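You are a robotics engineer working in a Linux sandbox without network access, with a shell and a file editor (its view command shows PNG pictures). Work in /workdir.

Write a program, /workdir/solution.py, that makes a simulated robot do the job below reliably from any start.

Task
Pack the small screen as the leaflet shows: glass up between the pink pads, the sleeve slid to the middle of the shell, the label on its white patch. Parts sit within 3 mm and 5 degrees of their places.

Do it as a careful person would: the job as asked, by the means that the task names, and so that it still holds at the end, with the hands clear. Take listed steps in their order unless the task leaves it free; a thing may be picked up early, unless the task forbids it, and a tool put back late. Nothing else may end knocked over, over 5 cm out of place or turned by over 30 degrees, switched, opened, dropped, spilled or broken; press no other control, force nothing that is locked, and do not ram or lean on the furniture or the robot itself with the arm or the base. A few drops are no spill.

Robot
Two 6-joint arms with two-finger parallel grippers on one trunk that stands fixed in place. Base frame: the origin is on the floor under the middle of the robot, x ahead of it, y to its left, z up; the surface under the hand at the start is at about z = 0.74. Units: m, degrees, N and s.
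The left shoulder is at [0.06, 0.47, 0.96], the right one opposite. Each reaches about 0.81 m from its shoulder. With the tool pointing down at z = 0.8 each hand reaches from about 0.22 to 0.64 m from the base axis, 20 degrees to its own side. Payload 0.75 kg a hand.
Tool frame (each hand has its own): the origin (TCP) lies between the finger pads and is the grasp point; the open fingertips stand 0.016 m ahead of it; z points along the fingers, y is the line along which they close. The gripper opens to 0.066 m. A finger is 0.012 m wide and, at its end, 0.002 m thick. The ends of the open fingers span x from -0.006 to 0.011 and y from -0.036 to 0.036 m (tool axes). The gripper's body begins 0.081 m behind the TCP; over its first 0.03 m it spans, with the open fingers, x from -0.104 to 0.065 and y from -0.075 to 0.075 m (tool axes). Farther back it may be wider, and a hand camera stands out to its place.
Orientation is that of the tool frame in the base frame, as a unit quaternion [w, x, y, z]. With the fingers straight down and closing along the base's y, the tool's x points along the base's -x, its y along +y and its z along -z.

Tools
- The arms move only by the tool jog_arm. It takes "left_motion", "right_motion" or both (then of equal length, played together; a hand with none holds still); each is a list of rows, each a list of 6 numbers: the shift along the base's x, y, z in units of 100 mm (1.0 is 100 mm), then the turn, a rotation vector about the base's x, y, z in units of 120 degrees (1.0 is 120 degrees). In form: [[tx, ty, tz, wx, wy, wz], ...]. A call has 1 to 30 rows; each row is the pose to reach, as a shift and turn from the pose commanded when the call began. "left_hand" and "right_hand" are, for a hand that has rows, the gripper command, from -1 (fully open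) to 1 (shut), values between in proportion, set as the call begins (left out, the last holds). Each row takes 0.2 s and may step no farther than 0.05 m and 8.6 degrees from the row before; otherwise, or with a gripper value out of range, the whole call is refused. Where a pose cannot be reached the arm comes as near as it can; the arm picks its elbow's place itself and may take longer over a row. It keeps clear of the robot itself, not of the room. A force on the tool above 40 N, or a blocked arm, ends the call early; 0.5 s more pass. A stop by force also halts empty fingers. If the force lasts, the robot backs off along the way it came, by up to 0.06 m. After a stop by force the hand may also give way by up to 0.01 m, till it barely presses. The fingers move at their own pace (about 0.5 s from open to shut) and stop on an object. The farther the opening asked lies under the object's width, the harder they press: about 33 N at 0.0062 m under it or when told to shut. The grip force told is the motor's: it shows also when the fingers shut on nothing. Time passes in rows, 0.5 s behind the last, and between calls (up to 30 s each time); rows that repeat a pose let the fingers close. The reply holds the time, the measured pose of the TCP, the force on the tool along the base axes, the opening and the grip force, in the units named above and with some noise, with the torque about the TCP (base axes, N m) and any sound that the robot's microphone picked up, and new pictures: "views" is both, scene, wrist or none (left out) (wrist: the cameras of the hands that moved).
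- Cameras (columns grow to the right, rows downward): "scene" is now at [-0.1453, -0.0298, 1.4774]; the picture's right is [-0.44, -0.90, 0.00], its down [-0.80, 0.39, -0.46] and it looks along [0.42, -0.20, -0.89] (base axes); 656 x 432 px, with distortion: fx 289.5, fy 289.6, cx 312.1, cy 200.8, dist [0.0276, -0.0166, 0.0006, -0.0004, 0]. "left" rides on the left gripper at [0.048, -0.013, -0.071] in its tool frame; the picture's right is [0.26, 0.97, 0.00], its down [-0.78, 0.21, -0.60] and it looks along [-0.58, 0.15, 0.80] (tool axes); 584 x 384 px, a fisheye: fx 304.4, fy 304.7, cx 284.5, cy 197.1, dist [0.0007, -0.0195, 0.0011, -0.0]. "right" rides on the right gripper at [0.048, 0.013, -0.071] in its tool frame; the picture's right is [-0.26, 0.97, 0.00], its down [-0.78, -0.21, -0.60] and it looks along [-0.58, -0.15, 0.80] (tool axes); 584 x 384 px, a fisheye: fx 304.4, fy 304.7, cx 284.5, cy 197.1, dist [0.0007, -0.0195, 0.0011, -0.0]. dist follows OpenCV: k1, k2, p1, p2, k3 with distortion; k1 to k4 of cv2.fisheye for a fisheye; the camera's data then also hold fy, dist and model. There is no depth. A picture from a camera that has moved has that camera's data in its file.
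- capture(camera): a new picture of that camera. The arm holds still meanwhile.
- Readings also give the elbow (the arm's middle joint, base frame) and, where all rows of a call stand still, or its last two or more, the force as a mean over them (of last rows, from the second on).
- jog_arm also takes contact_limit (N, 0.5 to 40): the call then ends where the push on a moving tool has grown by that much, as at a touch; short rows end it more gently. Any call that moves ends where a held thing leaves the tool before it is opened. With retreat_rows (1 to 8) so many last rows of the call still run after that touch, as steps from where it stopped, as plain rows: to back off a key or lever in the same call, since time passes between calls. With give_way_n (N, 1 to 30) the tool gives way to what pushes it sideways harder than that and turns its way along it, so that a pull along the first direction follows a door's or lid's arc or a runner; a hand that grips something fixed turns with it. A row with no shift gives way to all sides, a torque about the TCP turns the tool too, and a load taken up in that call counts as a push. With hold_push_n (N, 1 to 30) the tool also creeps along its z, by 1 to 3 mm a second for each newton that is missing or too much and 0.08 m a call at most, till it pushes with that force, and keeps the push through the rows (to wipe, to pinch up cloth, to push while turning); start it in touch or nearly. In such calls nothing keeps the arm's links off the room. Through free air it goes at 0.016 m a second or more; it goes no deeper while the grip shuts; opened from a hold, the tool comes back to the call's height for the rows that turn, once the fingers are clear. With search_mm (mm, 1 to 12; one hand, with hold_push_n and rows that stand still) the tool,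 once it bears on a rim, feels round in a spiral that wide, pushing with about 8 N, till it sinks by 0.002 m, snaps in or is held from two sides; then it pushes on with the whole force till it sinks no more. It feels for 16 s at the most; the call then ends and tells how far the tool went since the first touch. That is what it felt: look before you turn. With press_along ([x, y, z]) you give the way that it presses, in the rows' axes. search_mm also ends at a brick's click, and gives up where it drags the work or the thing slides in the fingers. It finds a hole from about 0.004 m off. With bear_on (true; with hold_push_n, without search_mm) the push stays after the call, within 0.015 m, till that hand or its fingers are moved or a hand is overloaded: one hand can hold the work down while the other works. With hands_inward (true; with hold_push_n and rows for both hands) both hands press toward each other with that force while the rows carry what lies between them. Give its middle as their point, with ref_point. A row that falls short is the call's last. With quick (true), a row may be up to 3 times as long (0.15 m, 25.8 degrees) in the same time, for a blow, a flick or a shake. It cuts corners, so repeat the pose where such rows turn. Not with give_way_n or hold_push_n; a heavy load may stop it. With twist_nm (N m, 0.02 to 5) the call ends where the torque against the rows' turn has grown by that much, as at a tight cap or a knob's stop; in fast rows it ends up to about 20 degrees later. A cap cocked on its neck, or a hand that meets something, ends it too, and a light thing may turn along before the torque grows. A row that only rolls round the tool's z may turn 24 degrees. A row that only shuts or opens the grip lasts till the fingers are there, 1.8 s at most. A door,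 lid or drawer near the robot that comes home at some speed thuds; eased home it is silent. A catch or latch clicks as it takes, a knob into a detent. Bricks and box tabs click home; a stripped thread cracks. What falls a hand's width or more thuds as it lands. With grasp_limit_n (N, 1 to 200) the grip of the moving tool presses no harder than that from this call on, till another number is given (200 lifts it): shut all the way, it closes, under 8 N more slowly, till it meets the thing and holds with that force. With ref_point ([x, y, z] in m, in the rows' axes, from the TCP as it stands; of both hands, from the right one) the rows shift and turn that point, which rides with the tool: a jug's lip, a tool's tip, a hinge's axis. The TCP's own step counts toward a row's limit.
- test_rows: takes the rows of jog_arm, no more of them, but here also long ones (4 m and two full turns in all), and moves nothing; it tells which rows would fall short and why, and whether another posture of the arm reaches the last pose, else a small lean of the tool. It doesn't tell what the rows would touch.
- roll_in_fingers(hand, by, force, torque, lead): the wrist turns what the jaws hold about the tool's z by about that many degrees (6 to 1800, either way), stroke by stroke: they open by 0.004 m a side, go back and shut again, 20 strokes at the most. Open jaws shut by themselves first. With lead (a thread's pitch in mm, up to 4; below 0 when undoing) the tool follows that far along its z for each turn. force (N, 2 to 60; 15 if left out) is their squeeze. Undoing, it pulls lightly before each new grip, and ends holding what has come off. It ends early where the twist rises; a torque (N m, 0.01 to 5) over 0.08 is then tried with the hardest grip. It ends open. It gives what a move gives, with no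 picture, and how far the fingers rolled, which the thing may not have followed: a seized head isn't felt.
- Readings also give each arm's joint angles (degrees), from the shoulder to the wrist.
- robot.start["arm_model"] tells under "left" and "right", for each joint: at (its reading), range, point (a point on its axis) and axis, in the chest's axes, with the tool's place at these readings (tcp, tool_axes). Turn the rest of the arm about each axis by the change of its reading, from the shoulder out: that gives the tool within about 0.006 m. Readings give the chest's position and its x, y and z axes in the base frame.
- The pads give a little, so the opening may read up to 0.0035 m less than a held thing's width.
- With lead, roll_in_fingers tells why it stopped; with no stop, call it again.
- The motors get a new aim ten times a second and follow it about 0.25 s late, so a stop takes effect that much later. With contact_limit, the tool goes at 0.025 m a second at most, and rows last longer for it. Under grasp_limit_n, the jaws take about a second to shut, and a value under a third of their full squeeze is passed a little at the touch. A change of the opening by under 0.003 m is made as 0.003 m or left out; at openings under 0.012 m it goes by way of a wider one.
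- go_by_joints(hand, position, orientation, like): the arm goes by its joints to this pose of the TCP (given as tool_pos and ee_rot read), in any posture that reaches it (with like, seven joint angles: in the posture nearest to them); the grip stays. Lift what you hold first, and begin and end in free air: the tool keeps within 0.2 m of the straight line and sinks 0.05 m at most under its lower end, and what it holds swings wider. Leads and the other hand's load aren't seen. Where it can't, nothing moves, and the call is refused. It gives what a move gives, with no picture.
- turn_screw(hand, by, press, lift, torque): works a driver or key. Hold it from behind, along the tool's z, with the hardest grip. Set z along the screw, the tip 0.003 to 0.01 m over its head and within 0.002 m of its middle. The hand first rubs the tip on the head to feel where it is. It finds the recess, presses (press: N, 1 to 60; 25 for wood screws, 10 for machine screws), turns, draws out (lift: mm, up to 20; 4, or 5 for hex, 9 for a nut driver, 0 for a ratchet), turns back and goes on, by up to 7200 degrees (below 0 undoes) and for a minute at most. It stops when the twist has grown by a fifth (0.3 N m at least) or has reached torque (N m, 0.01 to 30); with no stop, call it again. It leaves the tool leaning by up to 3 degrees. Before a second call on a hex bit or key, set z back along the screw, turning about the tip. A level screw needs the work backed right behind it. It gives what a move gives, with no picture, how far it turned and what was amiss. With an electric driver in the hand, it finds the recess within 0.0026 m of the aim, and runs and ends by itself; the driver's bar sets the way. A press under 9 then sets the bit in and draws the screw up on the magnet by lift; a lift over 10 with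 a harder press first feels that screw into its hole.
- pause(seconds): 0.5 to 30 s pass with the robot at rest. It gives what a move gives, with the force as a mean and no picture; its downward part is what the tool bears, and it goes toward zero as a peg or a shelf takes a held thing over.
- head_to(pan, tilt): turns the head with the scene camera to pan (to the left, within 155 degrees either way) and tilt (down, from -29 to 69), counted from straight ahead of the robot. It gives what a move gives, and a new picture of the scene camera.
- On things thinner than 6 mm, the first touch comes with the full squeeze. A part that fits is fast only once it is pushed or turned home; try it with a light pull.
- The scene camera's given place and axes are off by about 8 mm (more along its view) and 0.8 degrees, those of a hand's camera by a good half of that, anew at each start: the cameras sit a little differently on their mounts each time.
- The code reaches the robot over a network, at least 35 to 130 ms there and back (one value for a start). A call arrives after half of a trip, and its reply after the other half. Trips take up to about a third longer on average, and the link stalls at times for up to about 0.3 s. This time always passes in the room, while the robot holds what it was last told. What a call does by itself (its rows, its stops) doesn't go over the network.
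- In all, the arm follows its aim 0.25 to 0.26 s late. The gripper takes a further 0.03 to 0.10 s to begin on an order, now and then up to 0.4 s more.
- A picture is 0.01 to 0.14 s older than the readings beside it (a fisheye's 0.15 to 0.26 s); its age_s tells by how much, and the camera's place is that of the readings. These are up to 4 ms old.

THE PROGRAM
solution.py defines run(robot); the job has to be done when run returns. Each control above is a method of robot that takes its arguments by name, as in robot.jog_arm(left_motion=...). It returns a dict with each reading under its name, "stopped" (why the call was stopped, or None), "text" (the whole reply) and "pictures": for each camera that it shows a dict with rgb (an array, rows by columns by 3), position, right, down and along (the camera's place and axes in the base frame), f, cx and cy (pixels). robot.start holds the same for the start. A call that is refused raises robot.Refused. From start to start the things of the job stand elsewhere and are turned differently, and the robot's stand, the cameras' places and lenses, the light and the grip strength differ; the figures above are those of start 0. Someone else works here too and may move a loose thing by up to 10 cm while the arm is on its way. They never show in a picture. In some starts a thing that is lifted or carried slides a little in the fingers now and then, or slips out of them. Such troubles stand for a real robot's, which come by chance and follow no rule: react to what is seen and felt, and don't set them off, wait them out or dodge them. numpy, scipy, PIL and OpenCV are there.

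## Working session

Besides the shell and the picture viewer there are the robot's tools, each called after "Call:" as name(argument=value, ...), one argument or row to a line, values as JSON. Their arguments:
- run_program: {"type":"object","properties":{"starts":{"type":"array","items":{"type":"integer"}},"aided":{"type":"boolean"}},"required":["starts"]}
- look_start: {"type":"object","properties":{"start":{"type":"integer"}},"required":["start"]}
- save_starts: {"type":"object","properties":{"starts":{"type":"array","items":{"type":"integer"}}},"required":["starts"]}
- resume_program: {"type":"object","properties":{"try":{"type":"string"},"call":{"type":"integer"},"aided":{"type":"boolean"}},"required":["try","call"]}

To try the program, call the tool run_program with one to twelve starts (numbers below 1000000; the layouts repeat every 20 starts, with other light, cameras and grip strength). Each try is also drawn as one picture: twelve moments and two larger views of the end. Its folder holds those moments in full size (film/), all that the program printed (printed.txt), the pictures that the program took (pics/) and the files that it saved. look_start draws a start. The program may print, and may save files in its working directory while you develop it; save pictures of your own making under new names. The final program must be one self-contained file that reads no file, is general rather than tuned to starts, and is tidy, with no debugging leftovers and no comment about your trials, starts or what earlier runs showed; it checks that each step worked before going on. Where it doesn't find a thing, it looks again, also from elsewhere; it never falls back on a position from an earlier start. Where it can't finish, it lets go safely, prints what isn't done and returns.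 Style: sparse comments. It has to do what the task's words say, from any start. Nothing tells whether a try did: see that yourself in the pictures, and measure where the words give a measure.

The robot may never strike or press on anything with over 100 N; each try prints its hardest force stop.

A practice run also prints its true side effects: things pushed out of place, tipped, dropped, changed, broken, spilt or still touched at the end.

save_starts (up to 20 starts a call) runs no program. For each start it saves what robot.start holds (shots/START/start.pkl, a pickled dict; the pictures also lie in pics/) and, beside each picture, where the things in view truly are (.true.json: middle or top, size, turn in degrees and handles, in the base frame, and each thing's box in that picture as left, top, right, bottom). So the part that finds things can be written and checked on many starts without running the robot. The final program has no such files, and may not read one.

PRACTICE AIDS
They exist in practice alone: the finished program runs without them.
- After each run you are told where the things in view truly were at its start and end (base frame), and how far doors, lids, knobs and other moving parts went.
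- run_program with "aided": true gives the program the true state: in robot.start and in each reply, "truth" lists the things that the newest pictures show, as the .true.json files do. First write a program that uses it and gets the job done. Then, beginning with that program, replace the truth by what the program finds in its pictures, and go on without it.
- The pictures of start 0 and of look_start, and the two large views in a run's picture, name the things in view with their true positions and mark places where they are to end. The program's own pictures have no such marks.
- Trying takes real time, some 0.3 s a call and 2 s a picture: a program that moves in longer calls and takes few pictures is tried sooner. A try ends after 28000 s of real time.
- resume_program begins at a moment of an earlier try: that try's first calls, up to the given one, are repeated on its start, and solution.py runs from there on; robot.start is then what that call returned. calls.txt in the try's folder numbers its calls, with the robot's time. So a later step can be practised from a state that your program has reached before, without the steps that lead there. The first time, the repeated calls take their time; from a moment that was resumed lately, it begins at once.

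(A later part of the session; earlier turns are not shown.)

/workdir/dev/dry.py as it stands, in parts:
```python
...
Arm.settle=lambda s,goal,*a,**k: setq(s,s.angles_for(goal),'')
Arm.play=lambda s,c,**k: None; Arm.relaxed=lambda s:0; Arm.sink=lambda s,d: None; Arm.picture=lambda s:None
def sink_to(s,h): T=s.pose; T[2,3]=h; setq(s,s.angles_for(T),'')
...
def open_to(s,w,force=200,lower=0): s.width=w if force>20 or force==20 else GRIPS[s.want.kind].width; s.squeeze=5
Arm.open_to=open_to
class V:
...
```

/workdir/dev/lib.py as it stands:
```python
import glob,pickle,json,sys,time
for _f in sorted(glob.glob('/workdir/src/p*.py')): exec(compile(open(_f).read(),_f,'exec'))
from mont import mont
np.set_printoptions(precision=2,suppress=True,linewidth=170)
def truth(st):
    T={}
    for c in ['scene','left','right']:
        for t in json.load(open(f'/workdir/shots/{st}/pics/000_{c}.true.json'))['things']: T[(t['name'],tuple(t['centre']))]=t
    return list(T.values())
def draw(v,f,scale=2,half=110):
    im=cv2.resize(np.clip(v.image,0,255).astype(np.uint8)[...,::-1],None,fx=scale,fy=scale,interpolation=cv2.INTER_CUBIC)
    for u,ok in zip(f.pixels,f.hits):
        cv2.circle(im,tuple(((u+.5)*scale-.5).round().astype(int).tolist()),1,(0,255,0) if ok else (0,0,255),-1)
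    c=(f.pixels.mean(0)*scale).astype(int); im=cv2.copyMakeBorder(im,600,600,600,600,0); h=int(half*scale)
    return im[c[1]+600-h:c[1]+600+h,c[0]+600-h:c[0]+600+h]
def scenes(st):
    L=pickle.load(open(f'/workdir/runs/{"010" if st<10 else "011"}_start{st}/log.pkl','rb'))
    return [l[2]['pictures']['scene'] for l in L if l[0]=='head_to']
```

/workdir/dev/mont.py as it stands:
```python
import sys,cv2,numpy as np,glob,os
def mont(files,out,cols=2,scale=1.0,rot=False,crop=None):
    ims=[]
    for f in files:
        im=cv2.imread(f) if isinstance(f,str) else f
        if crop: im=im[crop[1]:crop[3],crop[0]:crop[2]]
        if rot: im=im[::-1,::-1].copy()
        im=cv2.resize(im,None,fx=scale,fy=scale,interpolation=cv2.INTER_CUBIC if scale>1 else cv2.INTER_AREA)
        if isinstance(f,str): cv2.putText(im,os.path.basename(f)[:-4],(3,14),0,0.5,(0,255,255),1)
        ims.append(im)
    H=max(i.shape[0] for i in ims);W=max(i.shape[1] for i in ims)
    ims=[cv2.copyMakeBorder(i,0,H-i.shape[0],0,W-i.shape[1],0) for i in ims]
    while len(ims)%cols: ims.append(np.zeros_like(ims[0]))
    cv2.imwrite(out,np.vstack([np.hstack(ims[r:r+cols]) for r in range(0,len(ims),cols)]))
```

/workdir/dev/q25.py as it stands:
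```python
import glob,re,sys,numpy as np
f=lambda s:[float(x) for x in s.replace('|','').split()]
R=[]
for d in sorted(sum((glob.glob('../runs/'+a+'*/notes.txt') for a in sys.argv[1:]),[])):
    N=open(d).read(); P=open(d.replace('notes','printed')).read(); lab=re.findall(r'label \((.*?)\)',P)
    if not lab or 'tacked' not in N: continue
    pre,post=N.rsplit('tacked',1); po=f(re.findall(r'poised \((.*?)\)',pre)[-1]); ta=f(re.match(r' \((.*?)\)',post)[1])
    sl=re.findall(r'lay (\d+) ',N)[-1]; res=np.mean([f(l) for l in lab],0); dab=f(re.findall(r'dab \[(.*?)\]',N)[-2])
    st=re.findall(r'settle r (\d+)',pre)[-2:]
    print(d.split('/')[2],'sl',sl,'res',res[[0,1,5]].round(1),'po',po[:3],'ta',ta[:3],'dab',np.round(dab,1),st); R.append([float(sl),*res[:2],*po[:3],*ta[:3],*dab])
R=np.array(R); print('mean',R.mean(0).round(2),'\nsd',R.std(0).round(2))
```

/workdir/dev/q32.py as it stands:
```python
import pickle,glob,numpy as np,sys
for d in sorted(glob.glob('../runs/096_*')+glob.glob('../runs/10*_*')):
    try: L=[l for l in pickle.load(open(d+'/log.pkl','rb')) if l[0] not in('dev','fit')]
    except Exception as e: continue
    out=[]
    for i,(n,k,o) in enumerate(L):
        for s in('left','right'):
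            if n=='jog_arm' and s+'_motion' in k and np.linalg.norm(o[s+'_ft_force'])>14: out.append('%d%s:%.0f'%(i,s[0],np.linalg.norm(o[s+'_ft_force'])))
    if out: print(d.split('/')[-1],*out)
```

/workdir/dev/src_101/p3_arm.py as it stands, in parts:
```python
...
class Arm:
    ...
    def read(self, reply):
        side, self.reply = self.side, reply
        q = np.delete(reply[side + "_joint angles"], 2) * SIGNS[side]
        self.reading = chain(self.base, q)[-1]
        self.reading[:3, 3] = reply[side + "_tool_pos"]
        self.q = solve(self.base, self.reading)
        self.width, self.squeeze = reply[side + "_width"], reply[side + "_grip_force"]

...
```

```bash
cd /workdir/dev; sed -i 's/^Arm.open_to=open_to$/Arm.open_to=open_to; World.in_sight=lambda *a:40/' dry.py; OMP_NUM_THREADS=1 timeout 500 python dry.py 0 20 2>&1 | tail -22 | cut -c1-210
```

```text
0 FAIL 8s m3 ['pushed'] sNone end(354 -113 -63)  re(410 121 17) sh(388 -142 -178) sl(432 -275 -21) bl(320 -388 20) " view.pose = arm.pose @ arm.camera\n    ^^^^^^^^^\nAttributeError: 'NoneType' object has no at
1 FAIL 19s m4 [] sNone end(302 -199 -79)  re(351 116 21) sh(250 -128 9) sl(394 -143 5) bl(464 -360 -2) " view.pose = arm.pose @ arm.camera\n    ^^^^^^^^^\nAttributeError: 'NoneType' object has no attribute 'pos
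2 FAIL 7s m3 [] sNone end(350 -113 -65)  re(427 216 -22) sh(364 -63 -175) sl(430 -239 -26) bl(442 -423 11) " view.pose = arm.pose @ arm.camera\n    ^^^^^^^^^\nAttributeError: 'NoneType' object has no attribute 
3 FAIL 6s m3 [] sNone end(401 -87 -59)  re(380 287 -3) sh(489 19 -139) sl(377 -137 142) bl(594 -326 8) " view.pose = arm.pose @ arm.camera\n    ^^^^^^^^^\nAttributeError: 'NoneType' object has no attribute 'pos
4 FAIL 7s m3 ['pushed'] sNone end(380 -87 -60)  re(416 162 12) sh(437 -71 -48) sl(284 -120 -118) bl(337 -378 -10) " view.pose = arm.pose @ arm.camera\n    ^^^^^^^^^\nAttributeError: 'NoneType' object has no att
5 FAIL 6s m2 [] sNone end(353 -109 -63)  re(419 218 -1) sh(440 -28 22) sl(353 -157 -28) bl(423 -408 7) " view.pose = arm.pose @ arm.camera\n    ^^^^^^^^^\nAttributeError: 'NoneType' object has no attribute 'pos
6 FAIL 7s m2 ['pushed'] sNone end(329 -184 -75)  re(349 170 -14) sh(348 -98 144) sl(454 -276 -82) bl(334 -393 1) " view.pose = arm.pose @ arm.camera\n    ^^^^^^^^^\nAttributeError: 'NoneType' object has no attr
7 FAIL 7s m2 [] sNone end(294 -66 -84)  re(381 318 -4) sh(358 54 158) sl(335 -92 146) bl(484 -216 38) " view.pose = arm.pose @ arm.camera\n    ^^^^^^^^^\nAttributeError: 'NoneType' object has no attribute 'pose
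8 FAIL 9s m6 [] sNone end(386 -31 -56)  re(277 350 27) sh(250 96 -78) sl(352 -92 32) bl(473 -283 5) " view.pose = arm.pose @ arm.camera\n    ^^^^^^^^^\nAttributeError: 'NoneType' object has no attribute 'pose' 
9 FAIL 7s m2 [] sNone end(337 -100 -71)  re(581 192 -50) sh(453 -25 -167) sl(325 -160 -142) bl(365 -327 -11) " view.pose = arm.pose @ arm.camera\n    ^^^^^^^^^\nAttributeError: 'NoneType' object has no attribut
10 FAIL 6s m2 [] sNone end(375 -128 -62)  re(334 209 3) sh(477 -67 -166) sl(346 -222 70) bl(436 -375 -25) " view.pose = arm.pose @ arm.camera\n    ^^^^^^^^^\nAttributeError: 'NoneType' object has no attribute '
11 FAIL 17s m4 [] sNone end(313 -112 -55)  re(347 110 -14) sh(340 -211 -145) sl(480 -356 124) bl(357 -473 -11) " view.pose = arm.pose @ arm.camera\n    ^^^^^^^^^\nAttributeError: 'NoneType' object has no attrib
12 FAIL 7s m2 [] sNone end(355 -133 -64)  re(330 221 3) sh(382 -34 167) sl(430 -217 -169) bl(552 -324 -34) " view.pose = arm.pose @ arm.camera\n    ^^^^^^^^^\nAttributeError: 'NoneType' object has no attribute 
13 FAIL 7s m3 [] sNone end(353 -129 -63)  re(291 211 14) sh(377 -78 12) sl(341 -240 -62) bl(373 -421 -18) " view.pose = arm.pose @ arm.camera\n    ^^^^^^^^^\nAttributeError: 'NoneType' object has no attribute '
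14 FAIL 11s m3 [] sNone end(436 -107 -82)  re(328 255 6) sh(365 34 177) sl(315 -69 16) bl(522 -251 8) " view.pose = arm.pose @ arm.camera\n    ^^^^^^^^^\nAttributeError: 'NoneType' object has no attribute 'pose
15 FAIL 7s m3 [] sNone end(326 -181 -77)  re(304 168 3) sh(336 -73 44) sl(323 -203 16) bl(485 -392 8) " view.pose = arm.pose @ arm.camera\n    ^^^^^^^^^\nAttributeError: 'NoneType' object has no attribute 'pose
16 FAIL 7s m2 [] sNone end(265 -163 -88)  re(390 221 -5) sh(486 -48 8) sl(358 -89 97) bl(374 -400 -21) " view.pose = arm.pose @ arm.camera\n    ^^^^^^^^^\nAttributeError: 'NoneType' object has no attribute 'pos
17 FAIL 7s m3 [] sNone end(351 -114 -65)  re(424 225 10) sh(413 -87 123) sl(448 -250 -35) bl(368 -407 -5) " view.pose = arm.pose @ arm.camera\n    ^^^^^^^^^\nAttributeError: 'NoneType' object has no attribute '
18 FAIL 7s m2 [] sNone end(353 -110 -64)  re(263 254 4) sh(290 -47 -152) sl(420 -169 -108) bl(344 -315 37) " view.pose = arm.pose @ arm.camera\n    ^^^^^^^^^\nAttributeError: 'NoneType' object has no attribute 
19 FAIL 7s m2 [] sNone end(264 -163 -89)  re(390 108 2) sh(398 -197 -68) sl(352 -386 76) bl(477 -478 1) " view.pose = arm.pose @ arm.camera\n    ^^^^^^^^^\nAttributeError: 'NoneType' object has no attribute 'po
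```

```bash
cd /workdir/dev; sed -i 's/Arm.picture=lambda s:None/Arm.picture=lambda s:V()/' dry.py; OMP_NUM_THREADS=1 timeout 550 python dry.py 0 20 2>&1 | tail -22 | cut -c1-100,165-260
```

```text
0 ok 8s m3 ['pushed', (35, [-35, 90], 0.0)] s40 end(354 -113 -63) 
1 ok 20s m4 [(35, [20, 90], 0.0)] s40 end(302 -199 -79) 
2 ok 8s m3 [(35, [-20, 90], 0.0)] s40 end(350 -113 -65) 
3 ok 6s m3 [(35, [20, 90], 0.0)] s40 end(401 -87 -59) 
4 ok 7s m3 ['pushed', (35, [0, -90], 0.0)] s40 end(380 -87 -60) 
5 ok 6s m2 [(35, [20, -90], 0.0)] s40 end(353 -109 -63) 
6 ok 8s m2 ['pushed', (35, [20, 90], 0.0)] s45 end(329 -184 -75) 
7 ok 8s m2 [(35, [-20, 90], 0.0)] s40 end(294 -66 -84) 
8 ok 8s m3 [(35, [20, 90], 0.0)] s40 end(382 -49 -58) 
9 ok 8s m2 [(35, [20, 90], 0.0)] s40 end(337 -100 -71) 
10 ok 7s m2 [(35, [0, 90], 0.0)] s40 end(375 -128 -62) 
11 ok 16s m4 [(35, [35, -90], 0.0)] s40 end(313 -112 -55) 
12 ok 7s m2 [(35, [0, 90], 0.0)] s40 end(355 -133 -64) 
13 ok 7s m3 [(35, [0, -90], 0.0)] s40 end(353 -129 -63) 
14 ok 11s m3 [(35, [20, 90], 0.0)] s40 end(436 -107 -82) 
15 ok 7s m3 [(35, [-35, 90], 0.0)] s40 end(326 -181 -77) 
16 ok 8s m2 [(35, [0, 90], 0.0)] s40 end(265 -163 -88) 
17 ok 7s m3 [(35, [20, -90], 0.0)] s40 end(351 -114 -65) 
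18 ok 7s m2 [(35, [-35, -90], 0.0)] s40 end(353 -110 -64) 
19 ok 8s m2 [(35, [-35, -90], 0.0)] s40 end(264 -163 -89) 
```

Call:
run_program(
  starts=[172,173,174,175,176,177,178,179,182,185,188,190],
  aided=true,
)

```text
start 172: the program ran to its end; ended at 733 s after 467 calls; force stops 0; side effects: none; picture: runs/102_start172/film.png
truly, at the start (base frame, m): moulded screen shell middle [0.382, -0.034, 0.747], turned 167.0 degrees; foam pad middle [0.336, 0.126, 0.756], turned 3.0 degrees; small phone screen middle [0.33, 0.221, 0.756], turned 3.0 degrees; foam pad middle [0.325, 0.316, 0.756], turned 3.0 degrees; card sleeve middle [0.43, -0.217, 0.749], turned -169.0 degrees; sleeve label middle [0.53, -0.309, 0.785], turned -34.0 degrees; ribbed pad rest middle [0.33, 0.221, 0.747], turned -87.0 degrees; sleeve leaflet middle [0.631, 0.078, 0.873], turned -70.0 degrees; label block middle [0.552, -0.324, 0.762], turned -124.0 degrees
truly, at the end (base frame, m): moulded screen shell middle [0.349, -0.135, 0.748], turned -65.0 degrees; foam pad middle [0.348, -0.134, 0.752], turned -65.0 degrees; card sleeve middle [0.349, -0.134, 0.749], turned 115.0 degrees; sleeve label middle [0.349, -0.134, 0.757], turned 111.0 degrees; ribbed pad rest middle [0.33, 0.221, 0.747], turned -87.0 degrees; label block middle [0.552, -0.324, 0.762], turned -124.0 degrees
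label (-0.5 -0.5 -0.0 | 0.0 0.0 -3.0)
label (-0.5 -0.5 -0.0 | 0.0 0.0 -3.0)

start 173: the program ran to its end; ended at 764 s after 489 calls; force stops 0; side effects: none; picture: runs/102_start173/film.png
truly, at the start (base frame, m): moulded screen shell middle [0.377, -0.078, 0.747], turned 12.0 degrees; foam pad middle [0.314, 0.119, 0.756], turned 14.0 degrees; small phone screen middle [0.291, 0.211, 0.756], turned 14.0 degrees; foam pad middle [0.268, 0.304, 0.756], turned 14.0 degrees; card sleeve middle [0.341, -0.24, 0.749], turned -62.0 degrees; sleeve label middle [0.347, -0.413, 0.785], turned -18.0 degrees; label block middle [0.373, -0.421, 0.762], turned -108.0 degrees; ribbed pad rest middle [0.291, 0.211, 0.747], turned -76.0 degrees; sleeve leaflet middle [0.63, -0.057, 0.873], turned -105.0 degrees
truly, at the end (base frame, m): moulded screen shell middle [0.364, -0.134, 0.748], turned -62.0 degrees; foam pad middle [0.364, -0.134, 0.752], turned -62.0 degrees; card sleeve middle [0.364, -0.134, 0.749], turned 118.0 degrees; sleeve label middle [0.364, -0.134, 0.757], turned 117.0 degrees; label block middle [0.373, -0.421, 0.762], turned -108.0 degrees; ribbed pad rest middle [0.291, 0.211, 0.747], turned -76.0 degrees; sealed ampelvo carton middle [0.717, 0.435, 0.791], turned -93.0 degrees; sealed ampelvo carton middle [0.723, 0.57, 0.791], turned -88.0 degrees
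label (0.0 0.0 0.0 | -0.0 0.0 0.0)
label (0.0 -0.0 0.0 | -0.0 0.0 -0.0)

start 174: the program ran to its end; ended at 792 s after 490 calls; force stops 0; side effects: none; picture: runs/102_start174/film.png
truly, at the start (base frame, m): moulded screen shell middle [0.365, 0.034, 0.747], turned 177.0 degrees; foam pad middle [0.337, 0.16, 0.756], turned 6.0 degrees; small phone screen middle [0.328, 0.255, 0.756], turned 6.0 degrees; foam pad middle [0.318, 0.35, 0.756], turned 6.0 degrees; card sleeve middle [0.315, -0.069, 0.749], turned 16.0 degrees; sleeve label middle [0.495, -0.255, 0.785], turned 8.0 degrees; ribbed pad rest middle [0.328, 0.255, 0.747], turned -84.0 degrees; sleeve leaflet middle [0.6, 0.032, 0.873], turned -79.0 degrees; label block middle [0.522, -0.251, 0.762], turned -82.0 degrees
truly, at the end (base frame, m): moulded screen shell middle [0.44, -0.078, 0.748], turned -73.0 degrees; foam pad middle [0.44, -0.077, 0.752], turned -73.0 degrees; card sleeve middle [0.44, -0.078, 0.749], turned -72.0 degrees; sleeve label middle [0.44, -0.077, 0.757], turned 106.0 degrees; ribbed pad rest middle [0.328, 0.255, 0.747], turned -84.0 degrees; label block middle [0.521, -0.251, 0.762], turned -82.0 degrees; sealed ampelvo carton middle [0.717, 0.535, 0.791], turned -92.0 degrees
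label (-0.0 -0.3 -0.0 | -0.0 0.0 -1.0)
label (0.5 -0.4 -0.0 | 0.0 0.0 -1.0)

start 175: the program ran to its end; ended at 1421 s after 934 calls; force stops 0; side effects: none; picture: runs/102_start175/film.png
truly, at the start (base frame, m): moulded screen shell middle [0.336, -0.073, 0.747], turned 44.0 degrees; foam pad middle [0.309, 0.073, 0.756], turned 3.0 degrees; small phone screen middle [0.304, 0.168, 0.756], turned 3.0 degrees; foam pad middle [0.298, 0.263, 0.756], turned 3.0 degrees; card sleeve middle [0.323, -0.203, 0.749], turned 16.0 degrees; sleeve label middle [0.458, -0.396, 0.785], turned 8.0 degrees; label block middle [0.485, -0.392, 0.762], turned -82.0 degrees; ribbed pad rest middle [0.304, 0.168, 0.747], turned -87.0 degrees; sleeve leaflet middle [0.628, -0.097, 0.873], turned -80.0 degrees
truly, at the end (base frame, m): moulded screen shell middle [0.306, -0.172, 0.748], turned 104.0 degrees; foam pad middle [0.306, -0.171, 0.752], turned -76.0 degrees; card sleeve middle [0.306, -0.173, 0.749], turned -76.0 degrees; sleeve label middle [0.307, -0.171, 0.757], turned 104.0 degrees; label block middle [0.485, -0.392, 0.762], turned -82.0 degrees; ribbed pad rest middle [0.304, 0.168, 0.747], turned -87.0 degrees
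Trying again, since the first pad does not lie in the shell.
Trying again, since no hand can bring the first pad to the shell.
Trying again, since the shell is not where it was.
Trying again, since the sleeve is not under the holding hand.
label (0.5 -1.0 -0.0 | -0.0 0.0 0.0)
label (0.5 -1.0 -0.0 | -0.0 0.0 0.0)

start 176: the program ran to its end; ended at 1266 s after 823 calls; force stops 0; side effects: none; picture: runs/102_start176/film.png
truly, at the start (base frame, m): moulded screen shell middle [0.486, -0.048, 0.747], turned 8.0 degrees; foam pad middle [0.382, 0.127, 0.756], turned -5.0 degrees; small phone screen middle [0.39, 0.221, 0.756], turned -5.0 degrees; foam pad middle [0.399, 0.316, 0.756], turned -5.0 degrees; card sleeve middle [0.358, -0.089, 0.749], turned 97.0 degrees; sleeve label middle [0.349, -0.391, 0.785], turned -21.0 degrees; ribbed pad rest middle [0.39, 0.221, 0.747], turned -95.0 degrees; label block middle [0.374, -0.4, 0.762], turned -111.0 degrees; sleeve leaflet middle [0.688, -0.028, 0.873], turned -82.0 degrees
truly, at the end (base frame, m): moulded screen shell middle [0.265, -0.147, 0.748], turned -88.0 degrees; foam pad middle [0.265, -0.147, 0.752], turned 92.0 degrees; card sleeve middle [0.265, -0.146, 0.749], turned -88.0 degrees; sleeve label middle [0.264, -0.147, 0.757], turned 92.0 degrees; label block middle [0.374, -0.4, 0.762], turned -111.0 degrees; ribbed pad rest middle [0.39, 0.221, 0.747], turned -95.0 degrees
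Trying again, since the screen does not lie in the shell.
label (-0.5 1.0 0.0 | -0.0 0.0 -0.0)
label (-0.5 1.0 -0.0 | 0.0 0.0 0.0)

start 177: the program ran to its end; ended at 811 s after 496 calls; force stops 0; side effects: none; picture: runs/102_start177/film.png
truly, at the start (base frame, m): moulded screen shell middle [0.413, -0.087, 0.747], turned 123.0 degrees; foam pad middle [0.44, 0.131, 0.756], turned 10.0 degrees; small phone screen middle [0.424, 0.225, 0.756], turned 10.0 degrees; foam pad middle [0.408, 0.318, 0.756], turned 10.0 degrees; card sleeve middle [0.448, -0.25, 0.749], turned -35.0 degrees; sleeve label middle [0.341, -0.405, 0.785], turned -5.0 degrees; ribbed pad rest middle [0.424, 0.225, 0.747], turned -80.0 degrees; label block middle [0.368, -0.407, 0.762], turned -95.0 degrees; sleeve leaflet middle [0.701, -0.045, 0.873], turned -83.0 degrees
truly, at the end (base frame, m): moulded screen shell middle [0.375, -0.088, 0.748], turned -61.0 degrees; foam pad middle [0.375, -0.087, 0.752], turned -61.0 degrees; card sleeve middle [0.375, -0.088, 0.749], turned 119.0 degrees; sleeve label middle [0.375, -0.087, 0.757], turned 117.0 degrees; label block middle [0.368, -0.407, 0.762], turned -95.0 degrees; ribbed pad rest middle [0.424, 0.225, 0.747], turned -80.0 degrees
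Trying again, since the shell is not where it was.
label (0.0 0.2 0.0 | 0.0 0.0 -1.0)
label (0.5 0.1 0.0 | 0.0 0.0 -1.0)

start 178: the program ran to its end; ended at 763 s after 499 calls; force stops 0; side effects: none; picture: runs/102_start178/film.png
truly, at the start (base frame, m): moulded screen shell middle [0.29, -0.047, 0.747], turned -152.0 degrees; foam pad middle [0.271, 0.16, 0.756], turned 4.0 degrees; small phone screen middle [0.263, 0.254, 0.756], turned 4.0 degrees; foam pad middle [0.256, 0.349, 0.756], turned 4.0 degrees; card sleeve middle [0.42, -0.169, 0.749], turned -108.0 degrees; sleeve label middle [0.323, -0.331, 0.785], turned 37.0 degrees; label block middle [0.344, -0.315, 0.762], turned -53.0 degrees; ribbed pad rest middle [0.263, 0.254, 0.747], turned -86.0 degrees; sleeve leaflet middle [0.621, 0.048, 0.873], turned -92.0 degrees
truly, at the end (base frame, m): moulded screen shell middle [0.348, -0.091, 0.748], turned 115.0 degrees; foam pad middle [0.348, -0.091, 0.752], turned -65.0 degrees; card sleeve middle [0.348, -0.091, 0.749], turned 115.0 degrees; sleeve label middle [0.348, -0.09, 0.757], turned 115.0 degrees; label block middle [0.344, -0.315, 0.762], turned -53.0 degrees; ribbed pad rest middle [0.263, 0.254, 0.747], turned -86.0 degrees; sealed ampelvo carton middle [0.717, 0.485, 0.791], turned -92.0 degrees
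label (-0.0 -0.0 -0.0 | -0.0 0.0 0.0)
label (-0.0 0.0 0.0 | -0.0 0.0 0.0)

start 179: the program ran to its end; ended at 1011 s after 666 calls; force stops 0; side effects: none; picture: runs/102_start179/film.png
truly, at the start (base frame, m): moulded screen shell middle [0.398, -0.197, 0.747], turned -68.0 degrees; foam pad middle [0.394, 0.013, 0.756], turned 2.0 degrees; small phone screen middle [0.39, 0.108, 0.756], turned 2.0 degrees; foam pad middle [0.387, 0.203, 0.756], turned 2.0 degrees; card sleeve middle [0.352, -0.386, 0.749], turned 76.0 degrees; sleeve label middle [0.45, -0.479, 0.785], turned 1.0 degrees; ribbed pad rest middle [0.39, 0.108, 0.747], turned -88.0 degrees; sleeve leaflet middle [0.669, -0.079, 0.873], turned -80.0 degrees; label block middle [0.477, -0.478, 0.762], turned -89.0 degrees
truly, at the end (base frame, m): moulded screen shell middle [0.264, -0.164, 0.748], turned 91.0 degrees; foam pad middle [0.264, -0.164, 0.752], turned 91.0 degrees; card sleeve middle [0.264, -0.165, 0.749], turned -90.0 degrees; sleeve label middle [0.263, -0.164, 0.757], turned 89.0 degrees; label block middle [0.476, -0.478, 0.762], turned -89.0 degrees; ribbed pad rest middle [0.39, 0.108, 0.747], turned -88.0 degrees
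label (0.5 0.6 -0.0 | 0.0 0.0 -1.0)
label (1.0 0.6 0.0 | 0.0 0.0 -1.0)

start 182: the program ran to its end; ended at 748 s after 475 calls; force stops 0; side effects: none; picture: runs/102_start182/film.png
truly, at the start (base frame, m): moulded screen shell middle [0.364, -0.063, 0.747], turned -175.0 degrees; foam pad middle [0.393, 0.128, 0.756], turned -22.0 degrees; small phone screen middle [0.427, 0.216, 0.756], turned -22.0 degrees; foam pad middle [0.462, 0.305, 0.756], turned -22.0 degrees; card sleeve middle [0.43, -0.239, 0.749], turned -26.0 degrees; sleeve label middle [0.416, -0.428, 0.785], turned 11.0 degrees; ribbed pad rest middle [0.427, 0.216, 0.747], turned -112.0 degrees; label block middle [0.442, -0.423, 0.762], turned -79.0 degrees
truly, at the end (base frame, m): moulded screen shell middle [0.355, -0.086, 0.748], turned 116.0 degrees; foam pad middle [0.354, -0.086, 0.752], turned -64.0 degrees; card sleeve middle [0.354, -0.086, 0.749], turned 116.0 degrees; sleeve label middle [0.355, -0.085, 0.757], turned 115.0 degrees; label block middle [0.442, -0.423, 0.762], turned -79.0 degrees; ribbed pad rest middle [0.427, 0.216, 0.747], turned -112.0 degrees
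label (-0.5 -1.3 -0.0 | -0.0 0.0 -1.0)
label (-0.0 -1.3 -0.0 | 0.0 0.0 -1.0)

start 185: the program ran to its end; ended at 941 s after 591 calls; force stops 0; side effects: none; picture: runs/102_start185/film.png
truly, at the start (base frame, m): moulded screen shell middle [0.44, -0.029, 0.747], turned 22.0 degrees; foam pad middle [0.417, 0.123, 0.756], turned -1.0 degrees; small phone screen middle [0.419, 0.218, 0.756], turned -1.0 degrees; foam pad middle [0.421, 0.313, 0.756], turned -1.0 degrees; card sleeve middle [0.353, -0.157, 0.749], turned -28.0 degrees; sleeve label middle [0.396, -0.412, 0.785], turned 7.0 degrees; ribbed pad rest middle [0.419, 0.218, 0.747], turned -91.0 degrees; label block middle [0.423, -0.408, 0.762], turned -83.0 degrees; sleeve leaflet middle [0.666, 0.079, 0.873], turned -81.0 degrees
truly, at the end (base frame, m): moulded screen shell middle [0.367, -0.109, 0.748], turned -61.0 degrees; foam pad middle [0.367, -0.108, 0.752], turned -61.0 degrees; card sleeve middle [0.368, -0.109, 0.749], turned 119.0 degrees; sleeve label middle [0.367, -0.109, 0.757], turned 118.0 degrees; label block middle [0.423, -0.408, 0.762], turned -83.0 degrees; ribbed pad rest middle [0.419, 0.218, 0.747], turned -91.0 degrees
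Trying again, since the sleeve is not under the holding hand.
label (0.0 0.2 -0.0 | 0.0 0.0 -1.0)
label (0.0 0.2 -0.0 | 0.0 0.0 -1.0)

start 188: the program ran to its end; ended at 855 s after 541 calls; force stops 0; side effects: none; picture: runs/102_start188/film.png
truly, at the start (base frame, m): moulded screen shell middle [0.25, 0.096, 0.747], turned -78.0 degrees; foam pad middle [0.32, 0.265, 0.756], turned 27.0 degrees; small phone screen middle [0.277, 0.35, 0.756], turned 27.0 degrees; foam pad middle [0.234, 0.434, 0.756], turned 27.0 degrees; card sleeve middle [0.352, -0.092, 0.749], turned 32.0 degrees; sleeve label middle [0.446, -0.285, 0.785], turned 5.0 degrees; ribbed pad rest middle [0.277, 0.35, 0.747], turned -63.0 degrees; sleeve leaflet middle [0.596, 0.151, 0.873], turned -89.0 degrees; label block middle [0.473, -0.283, 0.762], turned -85.0 degrees; sealed ampelvo carton middle [0.717, 0.535, 0.791], turned -93.0 degrees; sealed ampelvo carton middle [0.723, 0.67, 0.791], turned -88.0 degrees
truly, at the end (base frame, m): moulded screen shell middle [0.375, -0.065, 0.748], turned 120.0 degrees; foam pad middle [0.375, -0.065, 0.752], turned 120.0 degrees; card sleeve middle [0.374, -0.066, 0.749], turned -60.0 degrees; sleeve label middle [0.373, -0.066, 0.757], turned 121.0 degrees; ribbed pad rest middle [0.277, 0.35, 0.747], turned -63.0 degrees; label block middle [0.472, -0.283, 0.762], turned -85.0 degrees; sealed ampelvo carton middle [0.717, 0.535, 0.791], turned -93.0 degrees; sleeve leaflet middle [0.596, 0.151, 0.873], turned -89.0 degrees
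Trying again, since the sleeve is not where it was.
label (0.0 1.0 -0.0 | 0.0 0.0 -0.0)
label (-0.0 0.8 0.0 | 0.0 0.0 1.0)

start 190: the program ran to its end; ended at 813 s after 543 calls; force stops 0; side effects: none; picture: runs/102_start190/film.png
truly, at the start (base frame, m): moulded screen shell middle [0.477, -0.067, 0.747], turned -166.0 degrees; foam pad middle [0.339, 0.114, 0.756], turned 3.0 degrees; small phone screen middle [0.334, 0.209, 0.756], turned 3.0 degrees; foam pad middle [0.329, 0.304, 0.756], turned 3.0 degrees; card sleeve middle [0.346, -0.222, 0.749], turned 70.0 degrees; sleeve label middle [0.412, -0.363, 0.785], turned -25.0 degrees; label block middle [0.436, -0.375, 0.762], turned -115.0 degrees; ribbed pad rest middle [0.334, 0.209, 0.747], turned -87.0 degrees; sleeve leaflet middle [0.715, 0.007, 0.873], turned -77.0 degrees
truly, at the end (base frame, m): moulded screen shell middle [0.378, -0.14, 0.748], turned 117.0 degrees; foam pad middle [0.377, -0.139, 0.752], turned -63.0 degrees; card sleeve middle [0.378, -0.139, 0.749], turned -62.0 degrees; sleeve label middle [0.379, -0.139, 0.757], turned 118.0 degrees; label block middle [0.435, -0.375, 0.762], turned -115.0 degrees; ribbed pad rest middle [0.334, 0.209, 0.747], turned -87.0 degrees
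label (-0.5 -1.0 0.0 | -0.0 0.0 -0.0)
label (-0.5 -1.0 -0.0 | 0.0 0.0 -0.0)
```

```bash
cd /workdir/dev; python q25.py 102; for d in ../runs/102_*; do echo "$(basename $d) $(grep -h '\] lay ' $d/notes.txt | tail -1 | cut -d' ' -f2-)"; done; python - <<'E'
import glob,re,numpy as np
Z=[float(m.split()[-1]) for d in glob.glob('../runs/102_*/notes.txt') for m in re.findall(r'poise \w+ \[(.*?)\]',open(d).read())]
print(len(Z),np.percentile(Z,[0,1,50,99,100]))
E
grep -h "\] patch [lr]" ../runs/102_*/notes.txt | awk '{print $3,$4,$5}' | tr '\n' ';'
```

```text
102_start172 sl 50 res [-0.5 -0.5 -3. ] po [-0.4, -0.9, -0.4] ta [-0.3, -1.4, -0.2] dab [-2.2 -0.3  3.3] ['4', '0']
102_start173 sl 50 res [0. 0. 0.] po [-0.4, 0.3, -0.7] ta [-0.5, 0.3, -0.5] dab [-2.   0.4  1.8] ['5', '0']
102_start174 sl 50 res [ 0.2 -0.4 -1. ] po [-0.4, -0.6, 0.1] ta [-0.2, -0.6, 0.9] dab [-3.3 -1.3  2.7] ['4', '0']
102_start175 sl 55 res [ 0.5 -1.   0. ] po [0.4, -0.5, 0.2] ta [0.5, -1.3, 0.4] dab [-1.6  0.1  3.6] ['3', '0']
102_start176 sl 50 res [-0.5  1.   0. ] po [0.5, -0.0, -0.4] ta [0.5, -0.3, -0.1] dab [-3.6 -1.1  3. ] ['23', '3']
102_start177 sl 50 res [ 0.2  0.2 -1. ] po [0.2, -0.1, -0.5] ta [0.5, 0.1, 0.1] dab [-3.5 -0.6  2.8] ['2', '0']
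102_start178 sl 40 res [0. 0. 0.] po [0.0, -0.2, -0.2] ta [1.2, 0.3, 0.6] dab [-2.8  1.6  2.2] ['2', '0']
102_start179 sl 50 res [ 0.8  0.6 -1. ] po [0.3, 0.4, -0.6] ta [0.5, 0.2, -0.6] dab [-2.6 -0.5  2.6] ['3', '0']
102_start182 sl 50 res [-0.2 -1.3 -1. ] po [-0.6, -0.5, 0.6] ta [-0.5, -1.0, 1.5] dab [-2.1  1.7  3.3] ['1', '0']
102_start185 sl 50 res [ 0.   0.2 -1. ] po [0.0, 0.1, -0.1] ta [0.1, 0.1, -0.0] dab [-2.   1.   2.8] ['2', '0']
102_start188 sl 40 res [0.  0.9 0.5] po [0.4, 0.5, 0.3] ta [1.1, 1.0, 0.8] dab [-2.3 -0.   2.1] ['5', '0']
102_start190 sl 50 res [-0.5 -1.   0. ] po [-0.5, -0.6, -0.8] ta [-0.4, -0.7, -0.4] dab [-3.3  0.9  3.1] ['2', '2']
mean [ 4.875e+01  0.000e+00 -1.100e-01 -4.000e-02 -1.800e-01 -2.100e-01
  2.100e-01 -2.700e-01  2.100e-01 -2.610e+00  1.500e-01  2.770e+00] 
sd [4.15 0.38 0.72 0.38 0.43 0.42 0.57 0.7  0.61 0.64 0.95 0.51]
102_start172 lay 50 (40, 0)
102_start173 lay 50 (40, 0)
102_start174 lay 50 (40, 0)
102_start175 lay 55 (35, 0)
102_start176 lay 50 (35, 180)
102_start177 lay 50 (40, 0)
102_start178 lay 40 (35, 0)
102_start179 lay 50 (35, 180)
102_start182 lay 50 (40, 0)
102_start185 lay 50 (40, 0)
102_start188 lay 40 (35, 0)
102_start190 lay 50 (40, 0)
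213 [-2.06   -1.8388  0.6     4.6708  5.28  ]
left 1.00 104;right 1.00 84;left 0.00 0;right 1.00 100;left 0.99 91;right 1.00 86;left 0.00 78;left 0.95 78;right 1.00 92;left 1.00 52;right 1.00 74;left 0.00 0;right 1.00 93;left 1.00 7;right 1.00 104;left 1.00 104;right 1.00 86;left 1.00 37;right 1.00 87;left 0.00 7;right 0.00 77;left 1.00 5;right 1.00 88;right 1.00 32;left 1.00 65;left 1.00 91;right 1.00 95;left 1.00 36;right 1.00 104;
```

```bash
cd /workdir/dev; sed -i "s#glob.glob('../runs/096_\*')+glob.glob('../runs/10\*_\*')#glob.glob('../runs/102_*')#" q32.py; python q32.py; for s in 175 176 185; do echo == $s; grep "TROUBLE\|aside\|seat \|plan \|\] line \|\] patch \|drag\|down " ../runs/102_start$s/notes.txt | cut -c1-150; done
```

```text
== 175
[87] plan left (-3.0 0.0 -2.5 | 180.0 0.0 180.0) (-129.3 47.3 14.0 | -0.3 0.1 77.4)
[136] down (-2.5 -0.7 6.4 | -0.2 4.1 -179.9)
[146] seat first pad share 1.00 1.00/4 0.01/12 1.00/7 1.00/12 0.76/12 1.00/12
[146] TROUBLE the first pad does not lie in the shell
[158] seat first pad share 1.00 1.00/8 0.00/2 0.99/12 1.00/11 1.00/12 0.89/12
[161] seat first pad share 1.00 0.51/8
[164] seat first pad share 1.00 0.00/10
[164] aside left 0.5 (-3.0 0.0 -2.5 | 180.0 0.0 180.0) (0.0 0.0 5.5 | 0.0 0.0 -0.0) shell
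[189] aside left 0.5 (-3.0 0.0 -2.5 | 180.0 0.0 180.0) (-165.3 216.1 6.8 | 0.5 -6.6 -154.2) first pad
[220] aside left 0.7 (-3.0 0.0 -1.0 | 180.0 0.0 180.0) (-165.4 220.8 1.0 | 4.7 1.2 -153.9) first pad
[250] aside left 0.5 (-3.0 0.0 -2.5 | 180.0 0.0 180.0) (-164.5 220.0 5.2 | 0.7 6.7 -153.9) first pad
[271] TROUBLE no hand can bring the first pad to the shell
[313] TROUBLE the shell is not where it was
[333] aside left 0.5 (-3.0 0.0 -2.5 | 180.0 0.0 180.0) (1.7 5.7 13.4 | -1.2 5.0 177.0) first pad
[360] plan left (-3.0 0.0 0.4 | 180.0 0.0 180.0) (-177.6 223.9 -0.5 | 0.9 0.2 -151.1)
[438] down (-3.9 -0.9 6.2 | -0.0 -3.4 0.2)
[444] seat first pad share 1.00 1.00/12 1.00/12 1.00/12 1.00/12 1.00/12 1.00/12
[451] plan left (-3.0 0.0 -2.5 | 180.0 0.0 180.0) (-222.8 75.4 13.9 | -0.1 0.2 80.0)
[520] down (-5.8 -0.7 7.7 | -0.3 -3.3 0.5)
[526] seat screen share 1.00 1.00/12 1.00/12 1.00/12 1.00/12 1.00/12 1.00/12
[534] plan left (-3.0 0.0 -2.5 | 180.0 0.0 180.0) (-309.8 95.4 13.9 | -0.3 0.1 79.4)
[602] down (-2.1 0.8 14.0 | 0.2 -4.8 0.0)
[608] seat second pad share 1.00 1.00/12 1.00/12 1.00/12 1.00/12 1.00/12 1.00/12
[618] line (-3.2 150.5 0.2 | 0.0 -0.0 87.7) -208.9343218049671 38.75497263472176
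[657] line (-116.2 -0.9 0.0 | -0.0 0.0 -0.0) 11.410129791284383 0.9454866982738851
[673] patch left 0.00 78
[673] TROUBLE the sleeve is not under the holding hand
[689] line (-126.0 54.2 0.1 | 0.0 -0.0 -1.6) 22.679624703146434 -52.01129954032039
[733] line (-116.0 -0.6 0.1 | 0.0 -0.0 0.2) 11.196374714093716 0.3930859057908805
[752] patch left 0.95 78
[757] patch right 1.00 92
== 176
[91] plan left (-3.0 0.0 -0.3 | 180.0 10.0 180.0) (-167.8 15.9 13.9 | -0.1 -0.2 -122.6)
[158] down (-4.2 -1.1 4.0 | -0.5 -3.4 -0.0)
[165] seat first pad share 1.00 1.00/12 1.00/12 1.00/12 1.00/12 1.00/12 1.00/12
[171] plan left (-3.0 0.0 -1.8 | 180.0 10.0 180.0) (-243.8 69.7 13.9 | -0.1 -0.1 -122.5)
[259] down (3.4 -0.1 12.8 | -0.6 -4.2 -0.8)
[266] seat screen share 0.93 1.00/12 0.00/12 1.00/12 1.00/12 1.00/12 1.00/12
[266] TROUBLE the screen does not lie in the shell
[276] seat screen share 0.90 1.00/8 0.00/5 1.00/12 1.00/10 1.00/7 1.00/12
[282] seat screen share 0.99 0.00/12
[282] aside right 0.5 (-3.0 0.0 -2.5 | 180.0 0.0 180.0) (0.0 0.0 9.5 | 0.0 0.0 -0.0) shell
[307] plan left (-3.0 0.0 -0.3 | 180.0 10.0 180.0) (-98.6 -127.7 0.8 | -0.5 0.3 -2.1)
[369] down (-0.2 -0.8 11.7 | 0.1 -4.1 0.1)
[375] seat screen share 1.00 1.00/12 1.00/12 1.00/12 1.00/12 1.00/12 1.00/12
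[382] plan left (-3.0 0.0 -1.8 | 180.0 10.0 180.0) (-322.8 116.7 14.2 | 0.1 -0.1 -121.8)
[446] down (-0.8 0.4 12.7 | 0.0 -4.1 -0.2)
[453] seat second pad share 1.00 1.00/12 1.00/12 1.00/12 1.00/12 1.00/12 1.00/12
[494] line (-68.6 -89.0 0.1 | 0.0 0.0 -5.9) -45.47491091527555 90.67953694493963
[533] line (-117.0 2.5 0.0 | -0.0 -0.0 -0.3) 12.18059163704404 -2.1279211507575235
[566] line (-115.9 -2.3 0.0 | -0.0 0.0 -0.4) 11.039674917704973 2.7005001215711126
[601] line (-116.3 -0.0 0.0 | -0.0 -0.0 -0.5) 11.49539305134644 0.575534460689702
[617] patch left 1.00 52
[622] patch right 1.00 74
== 185
[90] plan left (-3.0 0.0 -1.0 | 180.0 0.0 180.0) (-68.4 148.6 14.8 | -0.2 0.2 60.0)
[118] down (-3.3 1.2 5.9 | 0.1 -3.8 0.1)
[125] seat first pad share 1.00 1.00/12 1.00/12 1.00/12 1.00/12 1.00/12 1.00/12
[131] plan left (-3.0 0.0 -2.5 | 180.0 0.0 180.0) (-145.5 199.5 13.8 | -0.0 0.1 60.0)
[165] down (-3.5 -0.5 10.6 | 0.1 -3.6 0.3)
[171] seat screen share 0.94 1.00/12 1.00/12 1.00/12 1.00/12 1.00/12 1.00/12
[178] plan left (-3.0 0.0 -2.5 | 180.0 0.0 180.0) (-223.8 246.9 14.1 | -0.2 0.0 59.9)
[222] down (-0.2 -0.4 14.4 | -0.1 -4.5 0.1)
[228] seat second pad share 1.00 1.00/12 1.00/12 1.00/12 1.00/12 1.00/12 1.00/12
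[238] line (-108.0 118.0 0.2 | -0.0 0.0 -33.1) 57.93318790409305 -66.03344136052198
[274] line (-115.8 -0.3 0.0 | -0.0 0.0 0.1) 10.977690781817726 0.25800954095760403
[289] patch left 0.00 7
[296] patch right 0.00 77
[296] TROUBLE the sleeve is not under the holding hand
[309] line (-150.2 -82.8 0.0 | 0.0 0.0 2.2) 48.529124313217245 78.74789083049455
[346] line (-116.2 0.1 0.0 | 0.0 0.0 -0.1) 11.446943350467178 0.00034479702351525646
[362] patch left 1.00 5
[367] patch right 1.00 88
[410] patch right 1.00 32
[421] patch left 1.00 65
```

```bash
cd /workdir/dev; python show.py 102_start175 146 183 189 195 214 220 250 313 333 s=0.75; awk -F'[][]' '$2>=176 && $2<=222' ../runs/102_start175/notes.txt | grep -v "open \|settle\|sink\|poise" | cut -c1-175 | head -60
```

```text
[146, 189, 189, 194, 220, 220, 250, 313, 333]
[189]     l first pad  q 0.92 n 173 d 216 chi   4.1 inn (3.5 -0.7 1.1 | 0.8 -7.2 -0.1) (459.2 152.3 746.9 | 0.5 -6.6 131.0)
[189] look left ['first pad'] ok (421.5 150.9 854.5 | 179.7 -0.3 180.0) dq [-0.7   0.13 -0.26 -0.32 -1.77 -6.1 ] z -0.6
[189] aside left 0.5 (-3.0 0.0 -2.5 | 180.0 0.0 180.0) (-165.3 216.1 6.8 | 0.5 -6.6 -154.2) first pad
[194]     l rest       q 0.92 n 116 d 251 chi   0.9 inn (-0.5 -0.1 0.2 | 0.1 -0.0 -0.3) (307.1 164.3 740.0 | 0.0 -0.0 2.5)
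[194]     l first pad  q 0.89 n 194 d 147 chi   7.0 inn (1.3 0.4 0.7 | -0.8 -1.5 0.2) (458.5 152.7 747.9 | 0.4 -7.7 131.3)
[194] look left ['first pad'] ok (461.9 149.9 795.4 | 179.7 6.5 -49.2) dq [-0.7   0.14 -0.28 -0.29 -1.75 -6.1 ] z -0.7
[197]     l first pad  q 0.96 n 165 d 125 chi   3.9 inn (0.0 0.2 -0.3 | -0.9 0.1 -0.4) (458.5 152.7 747.8 | 0.1 -7.6 131.1)
[197] look left ['first pad'] ok (460.8 151.0 771.8 | 179.8 7.5 -48.8) dq [-0.69  0.14 -0.29 -0.3  -1.75 -6.08] z -0.7
[220]       hyp (460.0 153.8 740.0 | 0.0 0.0 132.0) q 0.90 n 173 (463.7 153.4 741.8 | 5.2 1.0 131.4)
[220]       hyp (457.4 156.8 740.0 | 0.0 0.0 132.0) q 0.90 n 173 (463.7 153.4 741.8 | 5.2 1.0 131.4)
[220]       hyp (462.7 150.9 740.0 | 0.0 0.0 132.0) q 0.88 n 173 (463.7 153.4 741.8 | 5.2 1.0 131.4)
[220]       hyp (457.1 151.2 740.0 | 0.0 0.0 132.0) q 0.89 n 173 (463.7 153.4 741.7 | 5.2 1.0 131.4)
[220]       hyp (463.0 156.5 740.0 | 0.0 0.0 132.0) q 0.90 n 173 (463.7 153.4 741.8 | 5.2 1.0 131.4)
[220]     l first pad  q 0.90 n 173 d 221 chi   7.4 inn (-2.8 1.6 1.9 | 5.3 0.9 -0.6) (463.9 153.6 741.0 | 4.7 1.2 131.3)
[220] look left ['first pad'] ok (421.2 151.5 852.2 | 179.8 -0.3 180.0) dq [-0.69  0.13 -0.28 -0.29 -1.75 -6.09] z -0.8
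[220] aside left 0.7 (-3.0 0.0 -1.0 | 180.0 0.0 180.0) (-165.4 220.8 1.0 | 4.7 1.2 -153.9) first pad
```

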